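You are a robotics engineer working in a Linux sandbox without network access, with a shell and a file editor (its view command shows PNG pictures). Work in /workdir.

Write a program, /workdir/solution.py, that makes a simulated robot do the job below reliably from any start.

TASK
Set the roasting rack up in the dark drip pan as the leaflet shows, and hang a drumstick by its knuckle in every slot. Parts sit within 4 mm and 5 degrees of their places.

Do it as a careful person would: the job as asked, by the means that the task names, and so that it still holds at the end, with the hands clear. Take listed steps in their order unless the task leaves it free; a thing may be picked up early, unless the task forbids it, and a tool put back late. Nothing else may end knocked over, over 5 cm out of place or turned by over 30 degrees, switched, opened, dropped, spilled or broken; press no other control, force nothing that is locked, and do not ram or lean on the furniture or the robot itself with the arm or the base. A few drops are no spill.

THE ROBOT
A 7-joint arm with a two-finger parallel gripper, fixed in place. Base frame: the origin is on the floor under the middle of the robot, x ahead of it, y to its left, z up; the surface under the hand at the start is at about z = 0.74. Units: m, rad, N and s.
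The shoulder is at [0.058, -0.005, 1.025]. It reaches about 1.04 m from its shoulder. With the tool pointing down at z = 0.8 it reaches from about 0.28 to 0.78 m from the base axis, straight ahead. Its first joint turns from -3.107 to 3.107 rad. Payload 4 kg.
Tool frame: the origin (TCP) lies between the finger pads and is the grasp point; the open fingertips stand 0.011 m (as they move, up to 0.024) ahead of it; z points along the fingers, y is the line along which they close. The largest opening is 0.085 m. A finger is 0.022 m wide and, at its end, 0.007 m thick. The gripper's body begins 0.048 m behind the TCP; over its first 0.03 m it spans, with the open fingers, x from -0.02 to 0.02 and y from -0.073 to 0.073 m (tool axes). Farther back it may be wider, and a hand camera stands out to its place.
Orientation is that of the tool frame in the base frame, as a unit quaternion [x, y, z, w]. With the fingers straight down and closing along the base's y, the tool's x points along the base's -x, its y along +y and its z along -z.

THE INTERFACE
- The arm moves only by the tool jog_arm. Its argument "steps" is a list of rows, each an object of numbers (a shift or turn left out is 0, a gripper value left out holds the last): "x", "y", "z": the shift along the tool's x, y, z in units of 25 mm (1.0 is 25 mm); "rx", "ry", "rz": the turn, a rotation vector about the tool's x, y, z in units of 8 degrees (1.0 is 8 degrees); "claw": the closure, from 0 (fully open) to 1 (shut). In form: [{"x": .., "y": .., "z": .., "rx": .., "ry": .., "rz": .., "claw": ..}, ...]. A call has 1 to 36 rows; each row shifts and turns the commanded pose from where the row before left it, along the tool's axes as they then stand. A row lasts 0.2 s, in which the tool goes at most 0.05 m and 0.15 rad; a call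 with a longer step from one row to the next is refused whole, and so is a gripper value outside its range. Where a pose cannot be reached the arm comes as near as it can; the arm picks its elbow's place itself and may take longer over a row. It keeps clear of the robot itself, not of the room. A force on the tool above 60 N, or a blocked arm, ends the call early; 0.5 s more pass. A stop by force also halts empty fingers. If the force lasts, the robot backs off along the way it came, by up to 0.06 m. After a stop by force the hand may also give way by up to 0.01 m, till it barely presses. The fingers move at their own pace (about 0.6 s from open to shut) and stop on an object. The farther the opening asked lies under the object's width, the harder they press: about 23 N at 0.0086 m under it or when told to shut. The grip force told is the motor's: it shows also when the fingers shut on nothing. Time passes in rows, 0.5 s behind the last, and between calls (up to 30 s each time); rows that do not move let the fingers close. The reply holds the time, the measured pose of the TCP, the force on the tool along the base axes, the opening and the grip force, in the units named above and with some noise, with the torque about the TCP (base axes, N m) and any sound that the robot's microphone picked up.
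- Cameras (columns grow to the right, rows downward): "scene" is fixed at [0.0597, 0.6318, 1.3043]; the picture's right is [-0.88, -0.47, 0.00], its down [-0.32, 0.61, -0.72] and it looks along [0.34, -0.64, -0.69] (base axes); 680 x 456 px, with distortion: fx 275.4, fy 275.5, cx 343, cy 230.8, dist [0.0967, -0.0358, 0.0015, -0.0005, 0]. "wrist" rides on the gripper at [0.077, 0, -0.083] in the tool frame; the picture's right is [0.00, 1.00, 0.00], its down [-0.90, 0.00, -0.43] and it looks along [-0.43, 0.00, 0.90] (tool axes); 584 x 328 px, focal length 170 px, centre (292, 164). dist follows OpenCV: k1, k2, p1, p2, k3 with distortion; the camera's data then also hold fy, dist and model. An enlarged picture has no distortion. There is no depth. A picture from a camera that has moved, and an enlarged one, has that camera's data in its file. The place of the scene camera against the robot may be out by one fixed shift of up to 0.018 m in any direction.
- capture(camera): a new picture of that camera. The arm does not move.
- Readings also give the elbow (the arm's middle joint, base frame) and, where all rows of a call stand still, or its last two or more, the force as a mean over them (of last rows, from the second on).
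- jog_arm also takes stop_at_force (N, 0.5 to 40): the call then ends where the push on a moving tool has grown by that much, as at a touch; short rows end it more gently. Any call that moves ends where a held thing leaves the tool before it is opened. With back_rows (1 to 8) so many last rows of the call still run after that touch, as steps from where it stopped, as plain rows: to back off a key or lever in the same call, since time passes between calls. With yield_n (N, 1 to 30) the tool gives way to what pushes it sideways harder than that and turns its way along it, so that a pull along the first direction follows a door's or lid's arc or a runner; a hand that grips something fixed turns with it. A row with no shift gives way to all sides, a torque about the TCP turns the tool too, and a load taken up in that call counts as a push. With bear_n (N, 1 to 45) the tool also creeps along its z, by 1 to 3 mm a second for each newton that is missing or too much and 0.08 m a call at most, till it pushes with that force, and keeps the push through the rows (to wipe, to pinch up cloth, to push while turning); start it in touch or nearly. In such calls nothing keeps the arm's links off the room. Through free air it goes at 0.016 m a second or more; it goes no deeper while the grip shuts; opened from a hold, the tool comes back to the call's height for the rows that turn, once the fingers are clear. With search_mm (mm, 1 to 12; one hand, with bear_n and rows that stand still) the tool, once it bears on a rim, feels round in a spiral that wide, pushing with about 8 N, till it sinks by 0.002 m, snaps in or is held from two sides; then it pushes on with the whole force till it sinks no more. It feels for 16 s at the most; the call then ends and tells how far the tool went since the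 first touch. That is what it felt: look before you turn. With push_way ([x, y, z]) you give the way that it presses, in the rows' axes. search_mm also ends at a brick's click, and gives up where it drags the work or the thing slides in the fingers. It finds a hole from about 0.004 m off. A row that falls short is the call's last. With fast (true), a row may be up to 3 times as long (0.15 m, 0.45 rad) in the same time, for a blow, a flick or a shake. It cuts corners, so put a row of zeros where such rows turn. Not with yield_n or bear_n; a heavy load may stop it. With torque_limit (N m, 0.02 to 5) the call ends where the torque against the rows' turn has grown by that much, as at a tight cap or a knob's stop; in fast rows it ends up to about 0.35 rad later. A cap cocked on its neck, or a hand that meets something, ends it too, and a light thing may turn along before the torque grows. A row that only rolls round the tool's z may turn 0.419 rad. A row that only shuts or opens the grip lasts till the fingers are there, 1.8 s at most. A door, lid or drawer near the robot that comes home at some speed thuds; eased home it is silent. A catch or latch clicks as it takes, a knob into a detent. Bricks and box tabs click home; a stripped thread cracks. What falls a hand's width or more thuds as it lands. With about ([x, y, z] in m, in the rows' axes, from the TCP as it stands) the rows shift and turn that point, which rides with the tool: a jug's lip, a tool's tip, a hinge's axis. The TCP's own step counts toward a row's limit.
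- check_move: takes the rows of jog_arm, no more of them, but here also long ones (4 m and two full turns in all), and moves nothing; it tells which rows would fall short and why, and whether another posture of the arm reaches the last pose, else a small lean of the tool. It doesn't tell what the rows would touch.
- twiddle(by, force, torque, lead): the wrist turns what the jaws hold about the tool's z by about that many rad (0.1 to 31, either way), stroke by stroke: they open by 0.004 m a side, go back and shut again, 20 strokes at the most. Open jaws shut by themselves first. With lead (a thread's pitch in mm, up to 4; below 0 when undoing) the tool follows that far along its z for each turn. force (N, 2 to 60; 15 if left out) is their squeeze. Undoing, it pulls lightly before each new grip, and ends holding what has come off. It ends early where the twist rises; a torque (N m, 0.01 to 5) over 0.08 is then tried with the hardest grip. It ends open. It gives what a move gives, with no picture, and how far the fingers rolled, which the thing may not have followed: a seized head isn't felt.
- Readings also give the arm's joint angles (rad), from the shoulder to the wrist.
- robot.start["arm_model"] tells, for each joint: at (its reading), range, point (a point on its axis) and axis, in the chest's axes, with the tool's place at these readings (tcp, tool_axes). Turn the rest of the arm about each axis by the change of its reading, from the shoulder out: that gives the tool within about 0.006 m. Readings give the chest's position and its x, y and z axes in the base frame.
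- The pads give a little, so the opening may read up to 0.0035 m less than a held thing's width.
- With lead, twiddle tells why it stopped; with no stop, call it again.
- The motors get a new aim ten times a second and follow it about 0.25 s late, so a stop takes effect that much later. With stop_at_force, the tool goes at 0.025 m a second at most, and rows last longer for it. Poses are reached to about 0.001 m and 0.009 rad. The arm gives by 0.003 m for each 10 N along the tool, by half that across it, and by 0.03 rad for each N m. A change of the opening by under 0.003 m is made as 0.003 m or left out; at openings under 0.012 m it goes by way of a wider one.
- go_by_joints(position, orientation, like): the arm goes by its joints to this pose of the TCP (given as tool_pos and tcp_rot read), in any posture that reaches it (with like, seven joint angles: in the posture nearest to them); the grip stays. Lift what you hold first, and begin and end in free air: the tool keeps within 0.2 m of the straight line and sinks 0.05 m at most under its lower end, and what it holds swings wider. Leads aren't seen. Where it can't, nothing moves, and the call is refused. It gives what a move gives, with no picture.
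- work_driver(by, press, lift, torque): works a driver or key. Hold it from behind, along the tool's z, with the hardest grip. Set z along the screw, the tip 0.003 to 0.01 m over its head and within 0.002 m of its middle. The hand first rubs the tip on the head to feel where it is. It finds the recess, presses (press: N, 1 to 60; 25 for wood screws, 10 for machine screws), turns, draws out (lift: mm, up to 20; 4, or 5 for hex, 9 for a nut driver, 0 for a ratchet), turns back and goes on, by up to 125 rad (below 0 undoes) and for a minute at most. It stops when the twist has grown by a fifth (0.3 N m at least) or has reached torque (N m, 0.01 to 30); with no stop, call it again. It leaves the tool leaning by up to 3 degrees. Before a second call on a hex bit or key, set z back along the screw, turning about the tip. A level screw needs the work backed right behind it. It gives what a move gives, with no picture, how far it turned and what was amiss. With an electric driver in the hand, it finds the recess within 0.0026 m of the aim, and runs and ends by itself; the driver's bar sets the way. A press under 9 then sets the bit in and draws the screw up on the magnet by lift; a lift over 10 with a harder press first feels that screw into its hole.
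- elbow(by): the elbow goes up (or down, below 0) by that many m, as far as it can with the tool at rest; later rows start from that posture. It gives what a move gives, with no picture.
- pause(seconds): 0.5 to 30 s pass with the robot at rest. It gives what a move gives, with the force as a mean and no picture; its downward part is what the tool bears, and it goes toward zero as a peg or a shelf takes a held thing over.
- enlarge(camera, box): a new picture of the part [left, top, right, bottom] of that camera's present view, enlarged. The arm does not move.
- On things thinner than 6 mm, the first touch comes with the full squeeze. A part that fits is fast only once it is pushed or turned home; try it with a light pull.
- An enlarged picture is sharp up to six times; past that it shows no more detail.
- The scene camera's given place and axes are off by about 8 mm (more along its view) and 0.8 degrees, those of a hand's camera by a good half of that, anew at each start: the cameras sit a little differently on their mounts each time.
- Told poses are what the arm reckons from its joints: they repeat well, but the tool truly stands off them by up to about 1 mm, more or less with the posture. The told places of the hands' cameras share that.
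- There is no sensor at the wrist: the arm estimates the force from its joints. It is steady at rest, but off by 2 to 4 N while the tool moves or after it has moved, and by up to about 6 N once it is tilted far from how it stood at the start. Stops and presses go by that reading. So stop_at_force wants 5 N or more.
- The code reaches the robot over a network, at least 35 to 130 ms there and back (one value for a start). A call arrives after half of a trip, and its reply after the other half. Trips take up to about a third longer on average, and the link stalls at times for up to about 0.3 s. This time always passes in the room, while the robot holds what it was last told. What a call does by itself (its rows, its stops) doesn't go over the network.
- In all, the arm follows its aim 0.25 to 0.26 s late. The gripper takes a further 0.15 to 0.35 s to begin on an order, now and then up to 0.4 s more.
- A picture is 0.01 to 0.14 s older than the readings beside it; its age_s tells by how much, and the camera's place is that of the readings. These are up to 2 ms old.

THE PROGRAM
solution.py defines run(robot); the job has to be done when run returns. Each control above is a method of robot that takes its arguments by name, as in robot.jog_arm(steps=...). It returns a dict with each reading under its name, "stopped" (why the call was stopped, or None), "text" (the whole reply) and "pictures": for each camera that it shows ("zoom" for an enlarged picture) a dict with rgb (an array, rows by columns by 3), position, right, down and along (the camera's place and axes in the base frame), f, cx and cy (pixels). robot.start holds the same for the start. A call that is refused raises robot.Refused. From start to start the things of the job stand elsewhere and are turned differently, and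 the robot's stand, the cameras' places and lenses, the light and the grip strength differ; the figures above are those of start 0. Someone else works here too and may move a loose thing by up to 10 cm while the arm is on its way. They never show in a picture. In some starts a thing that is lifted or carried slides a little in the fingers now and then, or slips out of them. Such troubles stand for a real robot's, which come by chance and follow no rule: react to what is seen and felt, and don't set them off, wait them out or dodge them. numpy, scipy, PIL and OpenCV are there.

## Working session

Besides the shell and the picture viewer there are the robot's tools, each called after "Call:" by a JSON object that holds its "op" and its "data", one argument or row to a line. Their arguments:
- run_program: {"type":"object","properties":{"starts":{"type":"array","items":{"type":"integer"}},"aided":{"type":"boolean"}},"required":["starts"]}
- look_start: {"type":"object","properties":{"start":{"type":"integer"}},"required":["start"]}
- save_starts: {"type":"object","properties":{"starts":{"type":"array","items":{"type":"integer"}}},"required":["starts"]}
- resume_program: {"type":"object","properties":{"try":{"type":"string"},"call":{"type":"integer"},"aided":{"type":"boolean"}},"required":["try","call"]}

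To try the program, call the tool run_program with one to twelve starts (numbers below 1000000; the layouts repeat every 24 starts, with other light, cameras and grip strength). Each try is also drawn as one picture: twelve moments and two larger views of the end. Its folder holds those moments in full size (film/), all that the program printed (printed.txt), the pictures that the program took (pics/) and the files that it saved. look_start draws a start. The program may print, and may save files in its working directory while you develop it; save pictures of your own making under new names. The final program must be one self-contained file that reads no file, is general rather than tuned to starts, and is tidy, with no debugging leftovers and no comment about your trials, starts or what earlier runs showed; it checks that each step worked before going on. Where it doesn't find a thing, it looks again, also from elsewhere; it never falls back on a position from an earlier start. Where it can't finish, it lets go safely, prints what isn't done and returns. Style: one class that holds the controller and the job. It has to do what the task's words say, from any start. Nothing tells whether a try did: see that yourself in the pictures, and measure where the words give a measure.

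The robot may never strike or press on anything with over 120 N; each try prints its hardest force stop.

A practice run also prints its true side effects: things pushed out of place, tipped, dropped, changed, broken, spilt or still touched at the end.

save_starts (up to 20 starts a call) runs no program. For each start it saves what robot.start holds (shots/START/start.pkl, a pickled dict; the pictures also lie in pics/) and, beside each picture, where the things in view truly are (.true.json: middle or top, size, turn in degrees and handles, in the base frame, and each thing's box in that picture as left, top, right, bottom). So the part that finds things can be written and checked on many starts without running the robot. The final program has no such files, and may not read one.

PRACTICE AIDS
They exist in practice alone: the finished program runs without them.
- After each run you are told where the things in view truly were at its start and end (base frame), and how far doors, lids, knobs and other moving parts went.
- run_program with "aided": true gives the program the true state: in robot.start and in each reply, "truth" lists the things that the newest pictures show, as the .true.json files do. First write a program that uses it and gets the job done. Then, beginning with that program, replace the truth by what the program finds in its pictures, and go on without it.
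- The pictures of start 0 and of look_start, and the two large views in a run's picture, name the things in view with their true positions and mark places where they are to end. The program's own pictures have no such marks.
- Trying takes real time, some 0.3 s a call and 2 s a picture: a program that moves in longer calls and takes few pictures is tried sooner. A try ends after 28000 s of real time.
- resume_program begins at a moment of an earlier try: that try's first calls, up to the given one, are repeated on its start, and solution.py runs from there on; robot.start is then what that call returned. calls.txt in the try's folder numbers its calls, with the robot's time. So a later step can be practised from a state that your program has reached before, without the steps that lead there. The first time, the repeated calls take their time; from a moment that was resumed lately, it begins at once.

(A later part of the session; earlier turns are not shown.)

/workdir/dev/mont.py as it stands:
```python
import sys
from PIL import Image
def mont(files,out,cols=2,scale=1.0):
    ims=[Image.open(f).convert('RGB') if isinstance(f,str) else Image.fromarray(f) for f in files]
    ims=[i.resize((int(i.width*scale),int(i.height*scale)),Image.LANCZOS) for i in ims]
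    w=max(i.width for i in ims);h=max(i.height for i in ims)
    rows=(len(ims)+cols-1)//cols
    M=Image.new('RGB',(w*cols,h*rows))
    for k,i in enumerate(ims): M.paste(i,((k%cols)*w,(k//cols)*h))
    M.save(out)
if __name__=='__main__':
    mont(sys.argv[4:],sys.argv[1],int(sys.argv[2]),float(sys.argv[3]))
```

```bash
cd /workdir/dev; cat geo.py shapes.py vis.py lab.py
```

```text
"""Builds the roasting rack in its drip pan and hangs the eight drumsticks in it.

Rack axes: x across the pan (the slots run along it), y along the pan and away from the robot, z up from the board.
"""
import itertools
from types import SimpleNamespace

import cv2
import numpy as np
from scipy.optimize import least_squares
from scipy.spatial.transform import Rotation

X, Y, UP = np.eye(3)
inv = np.linalg.inv


# ---------------------------------------------------------------- poses

def unit(v):
    v = np.asarray(v, float)
    return v / np.maximum(np.linalg.norm(v, axis=-1, keepdims=True), 1e-12)


def shift(x=0.0, y=0.0, z=0.0):
    T = np.eye(4)
    T[:3, 3] = x, y, z
    return T


def twist(by):
    """The pose given by three shifts and a rotation vector."""
    T = shift(*by[:3])
    T[:3, :3] = Rotation.from_rotvec(by[3:]).as_matrix()
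    return T


def untwist(T):
    return np.r_[T[:3, 3], Rotation.from_matrix(T[:3, :3]).as_rotvec()]


def turn(axis, degrees):
    return twist(np.r_[0, 0, 0, axis * np.radians(degrees)])


def pose(origin, z, x):
    """The pose at origin with this z axis, and its x axis as near to x as may be."""
    z = unit(z)
    x = unit(x - z * (x @ z))
    T = shift(*origin)
    T[:3, :3] = np.column_stack([x, np.cross(z, x), z])
    return T


def moved(T, by):
    return shift(*by) @ T


def carry(T, points):
    return np.asarray(points, float) @ T[:3, :3].T + T[:3, 3]


def gap(A, B):
    """Distance and angle (degrees) between two poses."""
    by = untwist(inv(A) @ B)
    return np.linalg.norm(by[:3]), np.degrees(np.linalg.norm(by[3:]))


def between(A, B, part):
    return A @ twist(part * untwist(inv(A) @ B))


def corners(low, high):
    return np.array(list(itertools.product(*zip(low, high))), float)


# ---------------------------------------------------------------- the things
HALF = 0.5
BOARD = 0.752
SOCKETS = np.array([(x, y, 0.0295) for x in (-0.042, 0.042) for y in (-0.122, 0.122)])


def oval(x, y, radius, centre=(0, 0, 0), step=0.004):
    """Points and tangents, anticlockwise, of a level rectangle with these half sizes and round corners."""
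    ring = []
    for k, (a, b) in enumerate(((1, 1), (-1, 1), (-1, -1), (1, -1))):
        angles = np.radians(np.linspace(90 * k, 90 * k + 90, 9))
        ring += list(np.c_[a * (x - radius) + radius * np.cos(angles), b * (y - radius) + radius * np.sin(angles)])
    points, along = trace(ring + ring[:1], step)
    return points + centre, along


def trace(line, step=0.004):
    """Evenly spaced points and tangents of a line through given points."""
    line = np.array(line, float)
    line = np.c_[line, np.zeros((len(line), 3 - line.shape[1]))]
    run = np.r_[0, np.cumsum(np.linalg.norm(np.diff(line, axis=0), axis=1))]
    marks = np.linspace(0, run[-1], 2 * max(int(run[-1] / step), 1) + 1)[1::2]
    behind, points, ahead = (np.column_stack([np.interp(marks + d, run, c) for c in line.T]) for d in (-3e-4, 0, 3e-4))
    return points, unit(ahead - behind)


def joined(*lines):
    return tuple(np.vstack(part) for part in zip(*lines))


def rigid(*lines, tint=None):
    return SimpleNamespace(outline=lambda eye: joined(*lines), tint=tint)


RIM = rigid(oval(0.085, 0.1425, 0.018, (0, 0, 0.02), 0.006), tint=(-1, -1, -1))
RINGS = rigid(*(oval(0.0082, 0.0082, 0.0082, socket, 0.002) for socket in SOCKETS), tint=(1, 1, 1))

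SLOTS = (0.084, 0.028, -0.028, -0.084)


def plate_edge(side):
    line = [(0, -0.135), (0.047, -0.135), (0.0527, -0.1327), (0.055, -0.127)]
    for y in sorted(SLOTS):
        end = [(0.028 - 0.008 * np.sin(a), y - 0.008 * np.cos(a)) for a in np.linspace(0, np.pi, 9)]
        line += [(0.055, y - 0.012), (0.049, y - 0.008), *end, (0.049, y + 0.008), (0.055, y + 0.012)]
    return trace(side * np.array(line + [(0.055, 0.127), (0.0527, 0.1327), (0.047, 0.135), (0, 0.135)]))


def box_edges(low, high, eye, step):
    """The edges of a box that the eye sees."""
    ends, lines = np.array([low, high]), []
    facing = np.array([eye < ends[0], eye > ends[1]])
    for k, m, n in itertools.product(range(3), (0, 1), (0, 1)):
        i, j = (k + 1) % 3, (k + 2) % 3
        if facing[m, i] or facing[n, j]:
            line = ends.copy()
            line[:, i], line[:, j] = ends[m, i], ends[n, j]
            lines.append(trace(line, step))
    return lines


def stand_outline(eye):
    holes = [oval(0.004, 0.004, 0.004, (x, y, 0), 0.003) for x in (-0.042, 0.042) for y in (-0.04, 0.04)]
    return joined(*box_edges((-0.0575, -0.0575, -0.03), (0.0575, 0.0575, 0), eye, 0.005), *holes)


def frame_outline(eye):
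    lines = box_edges((-0.049, -0.0035, -0.025), (0.049, 0.0035, 0), eye, 0.003)
    for x, side in itertools.product((-0.042, 0.042), (-1, 1)):
        foot = (x, 0, 0) + side * 0.003 * unit(np.cross(UP, eye - (x, 0, 0)))
        lines.append(trace([foot - 0.03 * UP, foot - 0.095 * UP], 0.005))
    return joined(*lines)


# A drumstick hangs from the origin. Depth, half width (x), half thickness (y) and the bend of its middle line (x).
DRUM = np.array([(0, 4, 3, 0), (1, 9, 7, 0), (4, 12.2, 9.4, 0), (8.5, 13.4, 10.2, 0), (13, 11.5, 9, 0), (17, 7.2, 6.8, 0), (23, 6.4, 6.2, 0),
                 (34, 7.6, 7.2, .3), (42, 10, 9.2, .8), (51, 13.5, 12.2, 1.5), (59, 17, 15, 2.2), (68, 20, 17.8, 2.8), (77, 22.2, 19.5, 2.8), (85, 23.2, 20.5, 2),
                 (93, 23.2, 20.5, 1), (101, 22.5, 20, 0), (108, 21, 18.5, -.8), (114, 18.5, 16.5, -1), (120, 13, 11.5, -1), (123, 5, 4.5, -1)]) / 1000


def drum_outline(eye, down_to=0.123):
    rings, slope = trace(DRUM[:, :2], 0.0015)
    d, a = rings[rings[:, 0] < down_to, :2].T
    b, c = (np.interp(d, DRUM[:, 0], DRUM[:, k]) for k in (2, 3))
    flare = slope[:len(d), 1] / slope[:len(d), 0] / a
    facing = (c - eye[0]) / a - 1j * eye[1] / b
    cosine = (flare * (d + eye[2]) - 1) / np.abs(facing)
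    angle = np.angle(facing) + np.outer((1, -1), np.arccos(np.clip(cosine, -1, 1)))
    points = np.stack(np.broadcast_arrays(c + a * np.cos(angle), b * np.sin(angle), -d), -1)
    normals = np.stack(np.broadcast_arrays(np.cos(angle) / a, np.sin(angle) / b, flare), -1)
    points, normals = (v[:, np.abs(cosine) < 1].reshape(-1, 3) for v in (points, normals))
    return points, unit(np.cross(eye - points, normals))


PLATE = rigid(plate_edge(1), plate_edge(-1), *(oval(0.0036, 0.0052, 0.003, (x, y, 0), 0.003) for x in (-0.03, 0.03) for y in (-0.122, 0.122)))
STAND = SimpleNamespace(outline=stand_outline, tint=None)
FRAME = SimpleNamespace(outline=frame_outline, tint=None)
STICK = SimpleNamespace(outline=drum_outline, tint=None)

# ---------------------------------------------------------------- seeing

def project(view, points):
    """Pixels and depths of points."""
    q = carry(inv(view.pose), points)
    depth = np.maximum(q[..., 2], 0.005)
    x, y = q[..., 0] / depth, q[..., 1] / depth
    if view.dist is not None:
        k1, k2, p1, p2 = view.dist[:4]
        r = np.minimum(x * x + y * y, 2.5)
        gain = 1 + k1 * r + k2 * r * r
        x, y = x * gain + 2 * p1 * x * y + p2 * (r + 2 * x * x), y * gain + 2 * p2 * x * y + p1 * (r + 2 * y * y)
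    return np.stack([x, y], -1) * view.f + view.centre, depth


def sample(image, pixels):
    return cv2.remap(image, pixels.astype(np.float32), None, cv2.INTER_LINEAR)


def make_view(picture, mount=np.eye(4), cover=()):
    """A picture with its camera's pose and the mask of what the convex point sets of cover leave free."""
    told = shift(*picture["position"])
    told[:3, :3] = Rotation.from_matrix(np.column_stack([picture[k] for k in ("right", "down", "along")])).as_matrix()
    image = cv2.GaussianBlur(np.float32(picture["rgb"]), (0, 0), 0.8)
    view = SimpleNamespace(told=told, pose=told @ mount, image=image, f=picture["f"], dist=picture.get("dist"),
                           centre=np.array([picture["cx"], picture["cy"]]) - HALF, free=np.zeros(image.shape[:2], np.float32))
    view.free[2:-2, 2:-2] = 1
    for points in cover:
        hull = cv2.convexHull(np.int32(project(view, points)[0]))
        cv2.fillConvexPoly(view.free, hull, 0)
        cv2.polylines(view.free, [hull], True, 0, 3 + int(view.f / 60))
    return view


def edges(view, shape, T, reach):
    """For each visible point of a shape's outline at T: the best edge within reach (m) across the outline."""
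    points, along = shape.outline(carry(inv(T), view.pose[:3, 3]))
    pixels, depth = project(view, carry(T, points))
    seen = (sample(view.free, pixels[None])[0] > 0.99) & (depth > 0.02)
    points, pixels, depth = points[seen], pixels[seen], depth[seen]
    if not len(points):
        return None
    along = unit(project(view, carry(T, points + 1e-4 * along[seen]))[0] - pixels)
    out = along[:, ::-1] * (-1, 1)
    reach = np.maximum(reach * view.f / depth, 1.5)[:, None]
    steps = np.arange(-int(reach.max()) - 3, int(reach.max()) + 4)
    lines = pixels[:, None] + steps[:, None] * out[:, None]
    colours = sum(sample(view.image, lines + k * along[:, None]) for k in (-2, -1, 0, 1, 2)) / 5
    change = colours[:, :-2] - colours[:, 2:]
    strength = np.linalg.norm(change, axis=2) if shape.tint is None else np.maximum(change @ unit(shape.tint), 0)
    before, middle, after = strength[:, :-2], strength[:, 1:-1], strength[:, 2:]
    steps = steps[2:-2]
    peaks = (middle >= before) & (middle > after) & (np.abs(steps) <= reach) & (sample(view.free, lines[:, 2:-2]) > 0.99)
    worth = peaks * middle * np.exp(-(steps / reach) ** 2)
    best = np.arange(len(points)), worth.argmax(1)
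    offset = steps[best[1]] + (after - before)[best] / np.maximum(2 * (2 * middle - before - after)[best], 1e-6) * peaks[best]
    weight = np.clip(peaks[best] * middle[best] / (0.06 * (colours[:, 2:-2][best].mean(1) + 40)) - 0.4, 0, 1)
    return SimpleNamespace(view=view, points=points, out=out, goal=(pixels * out).sum(1) + offset, offset=offset,
                           weight=weight, per_metre=view.f / depth)


def fit(views, shape, T, spread, reaches=(0.008, 0.005, 0.003, 0.002, 0.0015)):
    """Moves T till the shape's outline lies on the pictures' edges. Gives the pose and the share of the outline that does.

    spread tells how far T may be out: three shifts (mm) and three turns (degrees) in its own axes.
    """
    spread = np.array(spread) * np.repeat([0.001, np.pi / 180], 3)
    by = np.zeros(6)
    for reach in reaches:
        found = [e for e in (edges(view, shape, T @ twist(by * spread), reach) for view in views) if e]
        if sum(len(e.points) for e in found) < 8:
            return T, 0.0
        weight = np.concatenate([e.weight for e in found])
        scale = np.concatenate([np.maximum(reach * e.per_metre / 4, 0.6) for e in found])

        def misses(by):
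            at = T @ twist(by * spread)
            return np.concatenate([(project(e.view, carry(at, e.points))[0] * e.out).sum(1) - e.goal for e in found]) / scale

        miss = misses(by)
        slope = np.column_stack([(misses(by + 0.01 * d) - miss) / 0.01 for d in np.eye(6)])
        step = np.zeros(6)
        for _ in range(4):
            weighed = slope.T * weight / (1 + (miss + slope @ step) ** 2)
            step = -np.linalg.solve(weighed @ slope + np.eye(6), weighed @ miss + by)
        by += step
    return T @ twist(by * spread), (weight * (np.abs(misses(by)) < 1.6)).mean()


def search(view, shape, T, region, half, yaws, count=4, cell=0.003):
    """Likely poses of a shape that lies like T, only elsewhere within half (x, y) of region and turned by one of yaws."""
    points, along = shape.outline(carry(inv(T), T[:3, 3] + UP))
    points, along = carry(T, points) - T[:3, 3], along @ T[:3, :3].T
    radius = int(np.abs(points[:, :2]).max() * 1.15 / cell) + 3
    x, y = (cell * np.arange(-int(h / cell) - radius, int(h / cell) + radius + 1) for h in half)
    grid = carry(region, np.dstack([*np.meshgrid(x, y), np.zeros((len(y), len(x)))]))
    grid[..., 2] = T[2, 3] + points[:, 2].mean()
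    pixels, depth = project(view, grid)
    blur = max(0.4 * cell * view.f / np.median(depth), 0.3)
    top = np.log(sample(cv2.GaussianBlur(view.image, (0, 0), blur), pixels) + 40)
    change = (cv2.Sobel(top, -1, 1, 0) + 1j * cv2.Sobel(top, -1, 0, 1)) / 4
    field = (change ** 2).sum(2)
    field = field / (np.abs(field) + 0.015) * (cv2.erode(sample(view.free, pixels), np.ones((3, 3))) > 0.99)
    field = cv2.GaussianBlur(np.float32(np.dstack([field.real, field.imag])), (0, 0), 0.7)
    scores = []
    for yaw in yaws:
        R = (inv(region) @ turn(UP, yaw))[:2, :3]
        spots, way = np.rint(points @ R.T / cell).astype(int) + radius, unit(along @ R.T) @ (1, 1j)
        stencil = np.zeros((2 * radius + 1,) * 2 + (2,), np.float32)
        np.add.at(stencil, (spots[:, 1], spots[:, 0]), -np.c_[(way ** 2).real, (way ** 2).imag] / len(spots))
        scores.append(cv2.matchTemplate(field, stencil, cv2.TM_CCORR))
    best, which = np.max(scores, 0), np.argmax(scores, 0)
    poses = []
    for _ in range(count):
        row, column = np.unravel_index(best.argmax(), best.shape)
        place = np.r_[grid[row + radius, column + radius, :2], T[2, 3]]
        poses.append((shift(*place) @ turn(UP, yaws[which[row, column]]) @ moved(T, -T[:3, 3]), best[row, column]))
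        cv2.circle(best, (int(column), int(row)), int(0.025 / cell), -1, -1)
    return poses

import pickle,glob,sys
for f in ('geo','shapes','vis'): exec(open('/workdir/dev/%s.py'%f).read())
_c={}; exec(open('/workdir/dev/core.py').read(),_c); hand_parts=_c['hand_parts']
sys.path.insert(0,'/workdir/dev')
from mont import mont
np.set_printoptions(precision=2,suppress=True,linewidth=170)
RUNS=['011_start2','013_start1','015_start0','015_start4','015_start5','015_start7']
def load(r): return pickle.load(open(glob.glob('/workdir/runs/%s*/ex.pkl'%r)[0],'rb'))
def cover(z):
    return [carry(z['T'],np.vstack([np.c_[np.full(len(o),x),o] for x in (x0,x1)])) for o,x0,x1 in hand_parts(z['w'])[:12]]
def V(z,mount=np.eye(4)):
    v=make_view(z,mount,cover(z)); v.rgb=z['rgb']; return v
def truepose(t):
    c=np.array(t['centre'],float); T=shift(*c)@turn(UP,t['yaw'])@turn(X,t['tilt']); n=t['name']
    if 'drumstick' in n and 'leaf' not in n: return T@shift(0,0,0.0615)
    T=shift(*c)@turn(UP,t['yaw'])
    if 'pan' in n: return T@shift(0,0,-0.015)
    if 'leg' in n: return T@shift(0,0,0.0555)
    if 'plate' in n: return T@shift(0,0,-0.0095)
    if 'stand' in n: return T@shift(0,0,0.015)
    return T
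def truth(z,name): return [truepose(t) for t in z['truth'] if t['name']==name]
def err(A,B): return untwist(inv(A)@B)*np.repeat([1000,180/np.pi],3)
def draw(v,items,scale=2):
    im=cv2.resize(v.rgb,None,fx=scale,fy=scale,interpolation=cv2.INTER_CUBIC)
    for k,(shape,T) in enumerate(items):
        p,_=shape.outline(carry(inv(T),v.pose[:3,3])); uv=(project(v,carry(T,p))[0]+.5)*scale-.5
        for q in uv:
            if np.abs(q).max()<5000: cv2.circle(im,tuple(np.int32(q*8).tolist()),10,((255,0,0),(0,0,255),(255,0,255))[k%3],-1,cv2.LINE_AA,3)
    return im
def top(v,T,hx,hy,cell):
    x,y=np.arange(-hx,hx+cell/2,cell),np.arange(hy,-hy-cell/2,-cell); g=carry(T,np.dstack([*np.meshgrid(x,y),np.zeros((len(y),len(x)))]))
    return cv2.remap(v.rgb,project(v,g)[0].astype(np.float32),None,cv2.INTER_CUBIC)
```

```bash
cd /workdir/dev; cat core.py p2.py; cat /tmp/cal.py
```

```text
import itertools

import cv2
import numpy as np
from scipy.spatial.transform import Rotation

X, Y, UP = np.eye(3)


def unit(v):
    v = np.asarray(v, float)
    return v / np.linalg.norm(v, axis=-1, keepdims=True)


def shift(x=0.0, y=0.0, z=0.0):
    T = np.eye(4)
    T[:3, 3] = x, y, z
    return T


def turn(axis, degrees):
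    T = np.eye(4)
    T[:3, :3] = Rotation.from_rotvec(unit(axis) * np.radians(degrees)).as_matrix()
    return T


def pose(origin, z, x):
    """The pose at origin with this z axis, and its x axis as near to x as may be."""
    z = unit(z)
    x = unit(x - z * (x @ z))
    T = shift(*origin)
    T[:3, :3] = np.column_stack([x, np.cross(z, x), z])
    return T


def moved(T, by):
    return shift(*by) @ T


def carry(T, points):
    return np.asarray(points, float) @ T[:3, :3].T + T[:3, 3]


inv = np.linalg.inv


def gap(A, B):
    """Distance and angle (degrees) between two poses."""
    angle = Rotation.from_matrix(A[:3, :3].T @ B[:3, :3]).magnitude()
    return np.linalg.norm(A[:3, 3] - B[:3, 3]), np.degrees(angle)


def between(A, B, part):
    T = shift(*(A[:3, 3] + part * (B[:3, 3] - A[:3, 3])))
    spin = Rotation.from_matrix(A[:3, :3].T @ B[:3, :3]).as_rotvec()
    T[:3, :3] = A[:3, :3] @ Rotation.from_rotvec(part * spin).as_matrix()
    return T


def hand_parts(width):
    """Convex pieces of the hand in tool axes, each as (outline in y-z, x from, x to)."""
    h = width / 2
    tip = np.sqrt(0.05715 ** 2 - (h - 0.0049) ** 2) - 0.033
    knee = (0.059 + 0.16 * h + 0.006, -0.078 - 0.55 * max(h - 0.017, 0))
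    side = [([(h, tip), (h + 0.007, tip), (h + 0.007, tip - 0.04), (h, tip - 0.04)], 0.011),
            ([(h, tip - 0.006), (h + 0.0135, tip - 0.006), (h + 0.0135, tip - 0.04), (h, tip - 0.04)], 0.009),
            ([(h, tip - 0.04), (h + 0.0135, tip - 0.04), (h + 0.031, tip - 0.048), (h + 0.002, tip - 0.052)], 0.015),
            ([(h + 0.02, tip - 0.048), (h + 0.031, tip - 0.048), (knee[0] + 0.002, knee[1]), (0.04, -0.09)], 0.015),
            ([(h + 0.002, tip - 0.044), (h + 0.014, tip - 0.044), (0.019, -0.085), (0.007, -0.085)], 0.0195)]
    parts = [(np.array(o) * (s, 1), -w, w) for o, w in side for s in (1, -1)]
    for x0, x1, y, z0, z1 in ((-0.02, 0.02, 0.043, -0.1, -0.07), (-0.02, 0.02, 0.02, -0.07, -0.05),
                              (-0.039, 0.039, 0.018, -0.25, -0.1), (-0.018, 0.018, 0.039, -0.25, -0.1),
                              (-0.03, 0.03, 0.03, -0.25, -0.1), (-0.047, 0.047, 0.047, -0.36, -0.25),
                              (-0.057, -0.03, 0.015, -0.125, -0.087), (0.065, 0.102, 0.015, -0.121, -0.087),
                              (0.039, 0.085, 0.047, -0.178, -0.14)):
        parts.append((np.array([(y, z1), (-y, z1), (-y, z0), (y, z0)]), x0, x1))
    return parts


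def hand_points(width):
    points = []
    for outline, x0, x1 in hand_parts(width):
        step = 0.006 if outline[:, 1].max() > -0.06 else 0.014
        ring = np.vstack([np.linspace(a, b, int(np.linalg.norm(b - a) / step) + 2)[:-1]
                          for a, b in zip(outline, np.roll(outline, -1, 0))])
        for x in np.linspace(x0, x1, int((x1 - x0) / step) + 2):
            points.append(np.c_[np.full(len(ring), x), ring])
    return np.vstack(points)


# A drumstick: distance from the knuckle's top, half width (x), half thickness (y).
DRUM = np.array([(0, 4, 3), (1, 9, 7), (4, 12.2, 9.4), (8.5, 13.4, 10.2), (13, 11.5, 9), (17, 7.2, 6.8), (23, 6.4, 6.2),
                 (34, 7.6, 7.2), (42, 10, 9.2), (51, 13.5, 12.2), (59, 17, 15), (68, 20, 17.8), (85, 23.2, 20.5),
                 (101, 22.5, 20), (114, 18.5, 16.5), (120, 13, 11.5), (123, 5, 4.5)]) / 1000


class Space:
    """Boxes and drumsticks that the hand must keep clear of."""

    def __init__(self):
        self.boxes, self.drums = [], []

    def box(self, T, low, high):
        low, high = np.array(low), np.array(high)
        self.boxes.append((inv(T @ shift(*(low + high) / 2)), (high - low) / 2))

    def drum(self, T):
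        self.drums.append(inv(T))

    def clearance(self, points):
        least = 1.0
        for T, half in self.boxes:
            q = np.abs(carry(T, points)) - half
            least = min(least, (np.linalg.norm(np.maximum(q, 0), axis=1) + np.minimum(q.max(1), 0)).min())
        for T in self.drums:
            q = carry(T, points)
            out = np.hypot(q[:, 0], q[:, 1]) - np.interp(-q[:, 2], DRUM[:, 0], DRUM[:, 1])
            end = np.maximum(q[:, 2], -q[:, 2] - DRUM[-1, 0])
            least = min(least, np.where(end > 0, np.hypot(np.maximum(out, 0), end), out).min())
        return least


class Arm:
    SWIVELS = np.radians(np.arange(-90, 91, 7.5))

    def __init__(self, start):
        model = start["arm_model"]
        points = np.array(model["point"]) + start["chest position"]
        self.shoulder = np.r_[points[0, :2], points[1, 2]]
        self.lengths = [np.linalg.norm(points[3] - points[1]), np.linalg.norm(points[5] - points[3]),
                        np.linalg.norm(np.array(model["tcp"]) - model["point"][5])]
        self.limits = np.array(model["range"])

    def postures(self, T):
        """Joint angles that reach T, one set for each swivel of the elbow, and their margins to the limits."""
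        upper, fore, hand = self.lengths
        wrist = T[:3, 3] - hand * T[:3, 2] - self.shoulder
        spare = upper + fore - np.linalg.norm(wrist)
        n, d = unit(wrist), upper + fore - max(spare, 1e-4)
        a = (upper ** 2 - fore ** 2 + d * d) / (2 * d)
        top = unit(UP - n * n[2])
        elbow = a * n + np.sqrt(max(upper ** 2 - a * a, 0)) * (np.outer(np.cos(self.SWIVELS), top)
                                                               + np.outer(np.sin(self.SWIVELS), np.cross(n, top)))
        first, second = unit(elbow), unit(n * d - elbow)
        q1, q2 = np.arctan2(first[:, 1], first[:, 0]), np.arccos(first[:, 2])
        R = Rotation.from_euler("ZY", np.c_[q1, q2])
        local = R.inv().apply(second)
        q3, q4 = -np.arctan2(local[:, 1], local[:, 0]), np.arccos(np.clip(local[:, 2], -1, 1))
        M = (R * Rotation.from_euler("ZY", np.c_[-q3, q4])).inv().as_matrix() @ T[:3, :3] * (-1, -1, 1)
        q = np.c_[q1, q2, q3, q4, -np.arctan2(M[:, 1, 2], M[:, 0, 2]), np.arccos(np.clip(M[:, 2, 2], -1, 1)),
                  -np.arctan2(M[:, 2, 1], -M[:, 2, 0])]
        margin = np.minimum(q - self.limits[:, 0], self.limits[:, 1] - q).min(1)
        return q, np.minimum(np.minimum(margin, q[:, 5]), 12 * (spare - 0.004))

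    def posture(self, poses):
        """The joint angles at the first pose that suit all of them best, and their margin."""
        sets = [self.postures(T) for T in poses]
        margin = np.min([m for _, m in sets], 0)
        for (a, _), (b, _) in zip(sets, sets[1:]):
            margin = np.where(np.abs(a - b).max(1) > np.pi, -1, margin)
        best = np.argmax(np.minimum(margin, 0.35) - 0.12 * self.SWIVELS ** 2)
        return sets[0][0][best], margin[best]
import pickle,builtins
LOG=open('log.txt','w')
def print(*a):
    builtins.print(*a,file=LOG,flush=True)
    if a and str(a[0]).strip().split(' ')[0] in('MOVED?','LOST','SLID','NONE'): builtins.print(*a)
CAMT=pose((0.077,0,-0.083),(-0.43,0,0.90),Y)
def grasp(pitch,dd=0.056,roll=0):
    return turn(UP,roll)@shift(0,0,-dd)@turn(X,pitch)@pose((0,0.012,0),-Y,UP)
def truepose(t):
    c=np.array(t['centre'],float); T=shift(*c)@turn(UP,t['yaw'])@turn(X,t['tilt']); n=t['name']
    if 'drumstick' in n and 'leaf' not in n: return T@shift(0,0,0.0615)
    T=shift(*c)@turn(UP,t['yaw'])
    if 'pan' in n: return T@shift(0,0,-0.015)
    if 'leg' in n: return T@shift(0,0,0.0555)
    if 'plate' in n: return T@shift(0,0,-0.0095)
    if 'stand' in n: return T@shift(0,0,0.015)
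    return T
class Lost(Exception): pass
class Job:
    def __init__(s,robot):
        s.r=robot; s.arm=Arm.__new__(Arm); s.arm.shoulder=np.array([.06,0,1.0247]); s.arm.lengths=[.4208,.3144,.3095]; s.arm.limits=np.array([[-3.05433, 3.05433], [-2.19911, 2.19911], [-3.05433, 3.05433], [0.03491, 2.53073], [-3.05433, 3.05433], [-2.04204, 2.04204], [-3.05433, 3.05433]]); s.pics={}; s.held=None; s.prev=None; s.take(robot.start); s.cmd=s.T; s.hung=[]
    def take(s,rep):
        s.rep=rep
        if 'tool_pos' in rep:
            s.T=shift(*rep['tool_pos']); s.T[:3,:3]=Rotation.from_quat(rep['tcp_rot']).as_matrix(); s.q=np.array(rep['joint angles']); s.w=rep['gripper_width']; s.t=rep['clock']
        if rep.get('truth'):
            s.truth=rep['truth']
            if s.prev:
                for t in s.truth:
                    same=[o for o in s.prev if o['name']==t['name']]
                    if same and len(same)>=len(s.things(t['name'])) and t['name']!=s.held and min(np.linalg.norm(np.subtract(o['centre'],t['centre'])) for o in same)>0.004 and t['centre'][2]<0.8: print('MOVED?',s.t,t['name'],min(same,key=lambda o:np.linalg.norm(np.subtract(o['centre'],t['centre'])))['centre'],t['centre'],t['yaw'],t['tilt'])
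            s.prev=s.truth
        return rep
    def things(s,name): return [t for t in s.truth if t['name']==name]
    def nearest(s,name,p): return min(s.things(name),key=lambda t:np.linalg.norm(t['centre']-p))
    def show(s,tag,T):
        r=s.rep; d,a=gap(s.T,T); h=''
        if not s.held: s.was=None
        if s.held and s.things(s.held):
            t=s.nearest(s.held,s.T[:3,3]); c=carry(inv(s.T),t['centre'])
            if s.was is not None and np.linalg.norm(c-s.was)>0.0025: print('SLID',s.held,s.t,tag,np.round(1000*s.was),np.round(1000*c))
            s.was=c; h='held %s y%d t%d'%(np.round(1000*carry(inv(s.T),t['centre'])).astype(int),t['yaw'],t['tilt'])
        print('%-6s t=%.0f e %.1f %.1f'%(tag,s.t,d*1000,a),'w',s.w,'F',s.rep.get('gripper_force'),'q',np.round(s.q,1),h,(r['stopped'] or '')[:60], r.get('sound',''))
    def rows(s,way,step=0.03):
        A=s.cmd; out=[]
        for B in way:
            d,a=gap(A,B); n=max(1,int(np.ceil(max(d/step,a/6.5)))); P=A
            for i in range(1,n+1):
                Q=between(A,B,i/n); D=inv(P)@Q; P=Q
                out.append(dict(zip(('x','y','z','rx','ry','rz'),np.r_[D[:3,3]/0.025,Rotation.from_matrix(D[:3,:3]).as_rotvec(degrees=True)/8].tolist())))
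            A=B
        return out
    def go(s,*way,step=0.03,tag='go',**kw):
        rows=s.rows(way,step)
        for i in range(0,len(rows),36):
            s.take(s.r.jog_arm(steps=rows[i:i+36],**kw))
            if s.rep['stopped']: break
        s.cmd=s.T if s.rep['stopped'] or gap(s.T,way[-1])[0]>0.004 else way[-1]
        s.show(tag,way[-1])
        if 'left the tool' in (s.rep['stopped'] or ''): print(s.rep['text']); raise Lost()
        return s.rep['stopped']
    def grip(s,w):
        s.take(s.r.jog_arm(steps=[dict(claw=float(np.clip(1-w/0.0855,0,1)))])); s.show('grip',s.cmd)
    def fly(s,T,*then):
        q,m=s.arm.posture([T,*then])
        if m<0.1: print('LOW MARGIN',m)
        s.take(s.r.go_by_joints(position=T[:3,3].tolist(),orientation=Rotation.from_matrix(T[:3,:3]).as_quat().tolist(),like=q.tolist()))
        s.cmd=T; s.show('fly',T)
    def travel(s,T,*then):
        if s.cmd[2,3]<0.97: s.go(moved(s.cmd,UP*(0.97-s.cmd[2,3])),tag='up')
        if T[2,3]>0.969: return s.fly(T,*then)
        V=moved(T,UP*(0.97-T[2,3])); out=unit((V[:3,3]-s.arm.shoulder)*(1,1,0))
        for k in range(12):
            if s.arm.posture([V,T,*then])[1]>0.12: break
            V=moved(V,-0.01*out)
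        s.fly(V,T,*then); s.go(T)
    def cap(s,name,pts=None):
        if pts is None: r=s.r.capture(camera='wrist'); z=r['pictures']['wrist']
        else:
            d=carry(inv(s.T@CAMT),pts); uv=d[:,:2]/d[:,2:]*169.7+(292,164); lo=np.maximum(uv.min(0)-14,0); hi=np.minimum(uv.max(0)+14,(584,328))
            r=s.r.enlarge(camera='wrist',box=np.r_[lo,hi].tolist()); z=r['pictures']['zoom']
        s.take(r); z.update(T=s.T,truth=r.get('truth'),w=s.w); s.pics[name]=z; return z
    def eye(s,target,dist,yaw,lean,lean_to=None):
        # camera looks at target, which appears 15 deg above the centre
        B=s.P[:3,:3]; F=shift(*target)@np.block([[B,np.zeros((3,1))],[np.array([[0,0,0,1.]])]])@turn(UP,yaw)@turn(X,lean)@shift(0,0,dist)@turn(X,180-15)
        return F@inv(CAMT)
    def space(s,skip=None):
        P=s.P; S=Space(); S.box(P,(-1,-1,-.1),(1,1,0)); S.box(P,(-.085,-.1425,0),(.085,.1425,.02))
        S.box(P,(-.055,-.135,.126),(.055,.135,.129)); S.box(P,(-.006,-.035,.126),(.006,.035,.151))
        for k in(1,-1):
            S.box(P@shift(0,k*.122,0),(-.049,-.0035,.101),(.049,.0035,.137))
            for t in(1,-1): S.box(P@shift(t*.041,k*.122,0),(-.003,-.003,0),(.003,.003,.11))
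        for (k,v) in s.hung: S.drum(P@shift(k*.036,v,.144))
        for D in s.lying:
            if D is not skip: S.drum(D)
        return S
    def box(s,T,lo,hi): return carry(T,list(itertools.product(*zip(lo,hi))))
    def survey(s,name):
        s.grip(0.0855) if s.w<0.08 else None
        s.travel(s.eye(s.P[:3,3],0.42,0,8)); s.cap(name)
        s.P=truepose(s.things('dark drip pan')[0])
    def frames(s):
        for k,side in enumerate((1,-1)):
            fs=[truepose(t) for t in s.things('steel leg frame') if carry(inv(s.P),t['centre'])[0]>0.1]
            F=max(fs,key=lambda F:F[:3,3]@s.P[:3,1]); G=shift(0.003,0,-0.011)@turn(Y,-32)@pose((0,0,0),-UP,-X)
            s.grip(0.04); g=F@G; pre=g@shift(0,0,-0.07)
            s.travel(pre,g,moved(g,0.045*UP)); s.cap('fpre%d'%k); s.cap('fprez%d'%k,s.box(F,(-.06,-.06,-.125),(.06,.06,.01)))
            F=truepose(s.nearest('steel leg frame',F[:3,3]-0.055*UP)); g=F@G
            s.go(g,stop_at_force=12); s.grip(0); s.held='steel leg frame'
            s.go(moved(g,0.04*UP),step=0.01)
            inhand=lambda: s.box(s.T@inv(G),(-.05,-.01,-.125),(-.028,.01,.012))
            s.cap('fupz%d'%k,inhand())
            e=s.P@shift(0,side*.122,.126)@G
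            s.go(moved(g,0.06*UP-0.05*s.P[:3,0]),moved(e,0.06*UP)); s.cap('fhi%d'%k); s.cap('fhiz%d'%k,inhand())
            s.P=truepose(s.things('dark drip pan')[0]); e=s.P@shift(0,side*.122,.126)@G
            s.go(moved(e,0.034*UP)); s.cap('flo%d'%k); s.cap('floz%d'%k,inhand())
            s.go(moved(e,-0.006*UP),step=0.005,stop_at_force=10); s.held=None; s.grip(0.04)
            s.go(s.cmd@shift(0,0,-0.07)); s.cap('fdone%d'%k)
            s.survey('ovf%d'%k)
    def plate(s):
        t=s.things('slotted steel plate')[0]; L=truepose(t); opts=[]
        G=shift(0,0,0.028)@turn(X,14)@pose((0,0,0),-UP,Y)
        for a,b in itertools.product((0,180),(0,180)):
            g=L@turn(UP,a)@G; e=s.P@shift(0,0,.129)@turn(UP,b)@G
            opts.append((min(s.arm.posture([moved(g,.1*UP),g,e])[1],0.5)-gap(g,e)[1]/400,a,b))
        _,a,b=max(opts); L=L@turn(UP,a); g=L@G; E=s.P@shift(0,0,.129)@turn(UP,b); e=E@G
        s.grip(0.04); s.travel(moved(g,0.13*UP),g,e); s.cap('ppre'); s.cap('pprez',s.box(L,(-.06,-.14,0),(.06,.14,0)))
        t=s.things('slotted steel plate')[0]; L=truepose(t)@turn(UP,a); g=L@G; print(t)
        s.go(moved(g,0.04*UP)); s.go(g,stop_at_force=10); s.grip(0); s.held='slotted steel plate'; s.cap('pin')
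        side=moved(e,0.05*UP-0.2*s.P[:3,0])
        s.go(moved(g,0.07*UP)); s.go(side); s.cap('pside')
        s.go(moved(e,0.05*UP),moved(e,0.018*UP)); s.cap('pab')
        s.go(moved(e,-0.006*UP),step=0.005,stop_at_force=10); s.held=None; s.grip(0.04); s.go(moved(s.cmd,0.08*UP)); s.cap('pdone')
    def drum(s,side,v,n):
        s.survey('ovd%d'%n)
        s.lying=[truepose(t) for t in s.things('chicken drumstick') if t['centre'][2]<0.8]
        mine=[D for D in s.lying if carry(inv(s.P),D[:3,3])[0]*side>0]
        if not mine: print('NONE LEFT'); return
        D=max(mine,key=lambda D:D[:3,3]@s.P[:3,1]); S=s.space(D); H=hand_points(0.05); opts=[]
        for pitch,roll in itertools.product((0,4,8),(-16,-8,0,8,16)):
            g=D@grasp(pitch,roll=roll); up=moved(g,0.07*UP+0.01*side*s.P[:3,0]); m=s.arm.posture([up,g])[1]
            c0=S.clearance(carry(g,H)); c=min(S.clearance(carry(T,H[H[:,2]<-0.03])) for T in (g,between(g,up,0.5),up))
            opts.append((min(c,0.012)*1000+min(c0,0)*3000+min(m,0.25)*60+pitch*0.3-abs(roll)*0.1,pitch,roll,c0,c,m))
        print('pick',np.round(max(opts),3)); _,pitch,roll=max(opts)[:3]
        g=D@grasp(pitch,roll=roll); up=moved(g,0.07*UP+0.01*side*s.P[:3,0])
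        s.grip(0.05); s.travel(up,g); s.cap('dpre%d'%n)
        D2=truepose(s.nearest('chicken drumstick',carry(D,(0,0,-.06)))); g=D2@grasp(pitch,roll=roll)
        if s.go(g,step=0.02,stop_at_force=10): raise Lost()
        s.grip(0); s.held='chicken drumstick'; G=grasp(pitch); H=hand_points(0.038); opts=[]
        for beta,psi,gam in itertools.product((0,8,15,22),(0,10,20,30,40),(-10,0,10)):
            T=s.P@shift(side*.036,v,.129)@turn(UP,-side*90)@turn(UP,-side*psi)@turn(X,beta)@turn(Y,gam)@shift(0,0,.016)@G
            m=s.arm.posture([T,moved(T,side*0.045*s.P[:3,0])])[1]
            if m<0.05: continue
            c=S.clearance(carry(T,H))
            opts.append((min(c,0.005)*1000+min(m,0.3)*20-beta*0.15-abs(gam)*0.1-abs(psi)*0.01,beta,psi,gam,c*1000,m,T))
        o=max(opts,key=lambda o:o[0]); print('place',np.round(o[:-1],2)); e=o[-1]; u=side*s.P[:3,0]
        pre=moved(e,0.045*u+0.005*UP); st=moved(e,0.1*u+0.035*UP)
        s.go(moved(g,0.1*UP+0.01*u)); s.cap('dup%d'%n)
        s.go(st); s.cap('dst%d'%n); s.go(pre); s.cap('dab%d'%n); s.cap('dabz%d'%n,s.box(s.T@inv(G),(-.03,-.015,-.04),(.03,.015,.005)))
        s.go(moved(e,0.005*UP),step=0.01,stop_at_force=7,tag='slot'); s.go(moved(s.cmd,-0.0045*UP)); s.grip(s.w+0.007); s.held=None
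        s.go(s.cmd@shift(0,0,-0.05)); s.cap('dout%d'%n); s.hung.append((side,v))
        t=s.nearest('chicken drumstick',e[:3,3]); print('HUNG',side,v,o[1:4],np.round(1000*carry(inv(s.P),t['centre'])),t['yaw'],t['tilt'])
        s.go(moved(st,0.02*u+0.02*UP),moved(g,0.16*UP+0.03*u))

def grasp(pitch,dd=0.081,roll=0):
    return turn(UP,roll)@shift(0,0,-dd)@turn(X,pitch)@pose((0,0.011,0),-Y,UP)
def drum2(s,side,v,n,betas,squeeze):
    s.lying=[truepose(t) for t in s.things('chicken drumstick') if t['centre'][2]<0.8]
    s.P=truepose(s.things('dark drip pan')[0])
    mine=[D for D in s.lying if carry(inv(s.P),D[:3,3])[0]*side>0]
    if not mine: print('NONE LEFT'); return
    D=max(mine,key=lambda D:D[:3,3]@s.P[:3,1]); S=s.space(D); H=hand_points(0.058); opts=[]
    for pitch,roll in itertools.product((0,4,8),(-12,-6,0,6,12)):
        g=D@grasp(pitch,roll=roll); up=moved(g,0.07*UP+0.01*side*s.P[:3,0]); m=s.arm.posture([up,g])[1]
        c0=S.clearance(carry(g,H)); c=min(S.clearance(carry(T,H[H[:,2]<-0.03])) for T in (g,between(g,up,0.5),up))
        opts.append((min(c,0.012)*1000+min(c0,0.002)*2000+min(m,0.25)*60-pitch*0.3-abs(roll)*0.3,pitch,roll,c0*1000,c*1000,m))
    print('pick',np.round(max(opts),1)); _,pitch,roll=max(opts)[:3]
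    g=D@grasp(pitch,roll=roll); up=moved(g,0.07*UP+0.01*side*s.P[:3,0])
    s.grip(0.058); s.travel(up,g); s.cap('dpre%d'%n)
    D2=truepose(s.nearest('chicken drumstick',carry(D,(0,0,-.06)))); g=D2@grasp(pitch,roll=roll)
    if s.go(moved(g,.035*UP),step=0.02) or s.go(g,step=0.02,stop_at_force=10): raise Lost()
    for w in squeeze: s.grip(w)
    s.held='chicken drumstick'; G=grasp(pitch); H=hand_points(0.054); opts=[]
    for beta,psi,gam in itertools.product(betas,(0,10,20,30,40),(-10,0,10)):
        T=s.P@shift(side*(.032+beta*.0004),v,.129)@turn(UP,-side*90)@turn(UP,-side*psi)@turn(X,beta)@turn(Y,gam)@shift(0,0,.016)@G
        m=s.arm.posture([T,moved(T,side*0.045*s.P[:3,0])])[1]
        if m<0.05: continue
        c=S.clearance(carry(T,H))
        opts.append((min(c,0.003)*1000+min(m,0.3)*20-beta*0.15-abs(gam)*0.3-abs(psi)*0.03,beta,psi,gam,c*1000,m,T))
    o=max(opts,key=lambda o:o[0]); print('place',np.round(o[:-1],2)); e=o[-1]; u=side*s.P[:3,0]
    pre=moved(e,0.045*u+0.005*UP); st=moved(e,0.1*u+0.035*UP)
    s.go(moved(g,0.1*UP+0.01*u)); s.cap('dup%d'%n)
    s.go(st); s.cap('dst%d'%n); s.go(pre); s.cap('dab%d'%n); s.cap('dabz%d'%n,s.box(s.T@inv(G),(-.03,-.015,-.04),(.03,.015,.005)))
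    s.go(moved(e,0.005*UP),step=0.01,stop_at_force=7,tag='slot'); s.go(moved(s.cmd,-0.0045*UP)); s.held=None; s.grip(s.w+0.007)
    s.go(s.cmd@shift(0,0,-0.05)); s.cap('dout%d'%n); s.hung.append((side,v))
    s.go(moved(st,0.02*u+0.02*UP),moved(g,0.16*UP+0.03*u)); s.cap('dtop%d'%n)
    t=s.nearest('chicken drumstick',e[:3,3]); print('HUNG',side,v,o[1:4],np.round(1000*carry(inv(s.P),t['centre'])),t['yaw'],t['tilt'])
def run(robot):
    s=Job(robot); s.cap('x')
    try:
        s.P=truepose(s.things('dark drip pan')[0]); n=0; s.survey('ov0')
        pts=s.box(s.P,(-.085,-.1425,0),(.085,.1425,.03))
        for k,(yaw,lean,dist) in enumerate(((0,0,0.36),(75,-12,0.33),(75,25,0.33),(-75,25,0.33),(-75,-12,0.33))):
            s.travel(s.eye(s.P[:3,3],dist,yaw,lean)); s.cap('cal%d'%k,pts)
        s.survey('ov1'); fs=s.things('steel leg frame'); St=shift(*np.mean([f['centre'] for f in fs],0)[:2],0.782)@turn(UP,fs[0]['yaw']); bx=s.box(St,(-.06,-.06,-.03),(.06,.06,.11)); s.cap('stand0',bx)
        s.travel(shift(*St[:3,3])@turn(UP,np.degrees(np.arctan2(s.P[1,0],s.P[0,0])))@turn(Y,-25)@shift(0,0,.32)@turn(X,165)@inv(CAMT)); s.cap('stand1',bx)
        s.frames(); s.plate()
        for side in(-1,1):
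            s.survey('ovs%d'%side)
            for v in(.084,.028,-.028,-.084):
                try: drum2(s,side,v,n,(15,20),(.0395,))
                except Lost: s.held=None; print('LOST',n,s.t,np.round(1000*carry(inv(s.P),s.T[:3,3]))); s.cap('lost%d'%n); s.go(moved(s.cmd,0.03*side*s.P[:3,0]),moved(s.cmd,0.03*side*s.P[:3,0]+UP*(1.0-s.cmd[2,3]))); s.survey('x')
                n+=1
        s.survey('ovend'); s.travel(s.eye(s.P[:3,3]+0.13*UP,0.25,90,0)); s.cap('endz',s.box(s.P,(-.06,-.135,.13),(.06,.135,.145)))
        for t in s.things('chicken drumstick'): print('END',np.round(1000*carry(inv(s.P),t['centre'])),t['yaw'],t['tilt'])
    except Lost: print('LOST part',s.held,s.t); s.held=None; s.survey('lost')
    finally: pickle.dump(s.pics,open('ex.pkl','wb'))
exec(open('/workdir/dev/lab.py').read())
RING=rigid(oval(.008,.008,.008,step=.0015),tint=(1,1,1))
def socket(v,T):
    c=np.arange(-32,33)*.0005; g=carry(T,np.dstack([*np.meshgrid(c,c),np.zeros((65,65))]))
    im=np.log(sample(v.image,project(v,g)[0]).mean(2)+40); r=np.hypot(*np.meshgrid(c,c))[12:-12,12:-12]
    s=cv2.matchTemplate(im,np.float32((r>.0045)&(r<.008)),cv2.TM_CCOEFF_NORMED); _,sc,_,(x,y)=cv2.minMaxLoc(s)
    T0=T@shift((x-12)*.0005,(y-12)*.0005); B,s2=fit([v],RING,T0,(1,1,0,0,0,0),(.002,.0015,.0015))
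    return project(v,B[None,:3,3])[0][0],sc,s2,project(v,T0[None,:3,3])[0][0]
data={}
for r in RUNS:
    D=load(r); Pt=truth(D['ov0'],'dark drip pan')[0]; v=V(D['ov0'])
    P=search(v,RIM,shift(0,0,BOARD),shift(.5,.25,0),(.3,.3),np.arange(-135,45,3.))[0][0]; obs=[]; vs=[V(D['cal%d'%k]) for k in range(5)]; sc=[]
    for v in vs:
        A,s=fit([v],RIM,P,(8,8,1,.3,.3,2),(.014,.01,.006,.003,.002))
        o=[socket(v,A@shift(*q)) for q in SOCKETS]; obs.append(np.array([a[int(sys.argv[1])] for a in o])); sc+=[a[1:3] for a in o]
    print(r,np.min(sc,0),np.mean(sc,0)); data[r]=(vs,obs,P,Pt)
sp=np.array([5,5,5,.6,.6,.6,50,50,1,.1,.1,10])*np.tile(np.repeat([.001,np.pi/180],3),2)
def res(x,r,S):
    vs,obs,P,_=data[r]; m,p=twist((x*sp)[:6]),P@twist((x*sp)[6:]); out=[]
    for v,o in zip(vs,obs): v.pose=v.told@m; out.append((project(v,carry(p,S))[0]-o).ravel()/.4)
    return np.r_[np.concatenate(out),x]
def SS(y): return np.array([(a*42,b*122,y[2]) for a in(-1,1) for b in(-1,1)])/1000
o=least_squares(lambda y:np.concatenate([res(y[3+12*i:15+12*i],r,SS(y)) for i,r in enumerate(RUNS)]),np.r_[41,122,29,np.zeros(12*len(RUNS))]); print('sockets',o.x[:3])
M={}
for i,r in enumerate(RUNS):
    y=o.x[3+12*i:15+12*i]; x=y*sp; P,Pt=data[r][2:]; e=res(y,r,SS(o.x))[:-12]*.4
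    print(r,'mount',err(np.eye(4),twist(x[:6])),'pan',err(Pt,P@twist(x[6:])),'rms px %.2f'%np.sqrt(np.mean(e**2))); M[r]=(twist(x[:6]),P@twist(x[6:]))
print(e.reshape(5,8))
pickle.dump(M,open('/workdir/dev/mounts.pkl','wb'))
```

View /workdir/start0/pics/000_scene.png

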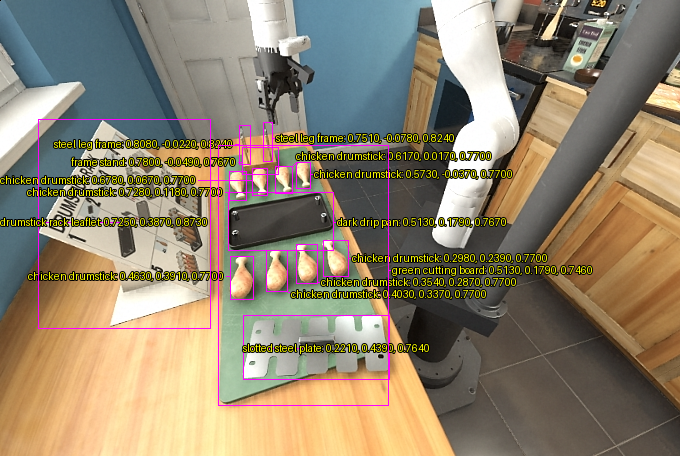

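```bash
cd /workdir; ls runs; cat dev/multi.py dev/mont.py; cat dev/p3.py | tail -30; python dev/multi.py 015_start0,015_start4,015_start5,015_start7 4 0.8 - stand0 stand1 fprez0 fhiz0 2>&1 | tail -3
```

```text
002_start0
003_start9
004_start9
005_start9
006_start9
007_start9
008_start9
009_start9
010_start9
011_start2
012_start0
012_start1
012_start4
013_start0
013_start1
013_start4
014_start1
015_start0
015_start4
015_start5
015_start6
015_start7
016_start7
import pickle,sys,glob
sys.path.insert(0,'/workdir/dev')
from mont import mont
# multi.py runs(comma) cols scale crop(l,t,r,b|-) names...
ims=[]
for r in sys.argv[1].split(','):
    P=pickle.load(open(sorted(glob.glob('/workdir/runs/%s*/'%r))[-1]+'ex.pkl','rb'))
    for k in sys.argv[5:]:
        im=P[k]['rgb']
        if sys.argv[4]!='-':
            l,t,rr,b=map(int,sys.argv[4].split(',')); im=im[t:b,l:rr].copy()
        ims.append(im)
mont(ims,'/workdir/m1.png',int(sys.argv[2]),float(sys.argv[3]))
import sys
from PIL import Image
def mont(files,out,cols=2,scale=1.0):
    ims=[Image.open(f).convert('RGB') if isinstance(f,str) else Image.fromarray(f) for f in files]
    ims=[i.resize((int(i.width*scale),int(i.height*scale)),Image.LANCZOS) for i in ims]
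    w=max(i.width for i in ims);h=max(i.height for i in ims)
    rows=(len(ims)+cols-1)//cols
    M=Image.new('RGB',(w*cols,h*rows))
    for k,i in enumerate(ims): M.paste(i,((k%cols)*w,(k//cols)*h))
    M.save(out)
if __name__=='__main__':
    mont(sys.argv[4:],sys.argv[1],int(sys.argv[2]),float(sys.argv[3]))
    for w in squeeze: s.grip(w)
    s.held='chicken drumstick'; G=grasp(pitch); H=hand_points(0.054); opts=[]
    for beta,psi,gam in itertools.product(betas,(0,10,20,30,40),(0,)):
        T=s.P@shift(side*(.036),v,.129)@turn(UP,-side*90)@turn(UP,-side*psi)@turn(X,beta)@turn(Y,gam)@shift(0,0,.016)@G
        m=s.arm.posture([T,moved(T,side*0.045*s.P[:3,0])])[1]
        if m<0.05: continue
        c=S.clearance(carry(T,H))
        opts.append((min(c,0.003)*1000+min(m,0.3)*20-beta*0.15-abs(gam)*0.3-abs(psi)*0.03,beta,psi,gam,c*1000,m,T))
    o=max(opts,key=lambda o:o[0]); print('place',np.round(o[:-1],2)); e=o[-1]; u=side*s.P[:3,0]
    pre=moved(e,0.045*u+0.005*UP); st=moved(e,0.1*u+0.035*UP)
    s.go(moved(g,0.1*UP+0.01*u)); 
    s.go(st,pre)
    s.go(moved(e,0.005*UP),step=0.01,stop_at_force=7,tag='slot'); s.go(moved(s.cmd,-depth*UP)); s.grip(opening); s.take(s.r.pause(seconds=1)); s.show('pause',s.cmd); s.held=None
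    s.go(s.cmd@shift(0,0,-0.05)); s.cap('dout%d'%n); s.hung.append((side,v))
    s.go(moved(st,0.02*u+0.02*UP),moved(g,0.16*UP+0.03*u)); s.cap('dtop%d'%n)
    t=s.nearest('chicken drumstick',e[:3,3]); print('HUNG',side,v,o[1:4],np.round(1000*carry(inv(s.P),t['centre'])),t['yaw'],t['tilt'])

def run(robot):
    s=Job(robot); s.cap('x')
    try:
        s.P=truepose(s.things('dark drip pan')[0]); n=0
        for side in(-1,1):
            s.survey('ovs%d'%side)
            for v in(.084,.028,-.028,-.084):
                try: drum2(s,side,v,n,((15,),(15,),(15,),(20,))[n%4],(.0395,),(.003,.006,.008,.007,.003,.006,.008,.007)[n],(.05,.05,.05,.05,.047,.047,.047,.047)[n])
                except Lost: s.held=None; print('LOST',n); return
                n+=1
        s.survey('ovend')
        for t in s.things('chicken drumstick'): print('END',np.round(1000*carry(inv(s.P),t['centre'])),t['yaw'],t['tilt'])
    finally: pickle.dump(s.pics,open('ex.pkl','wb'))
```

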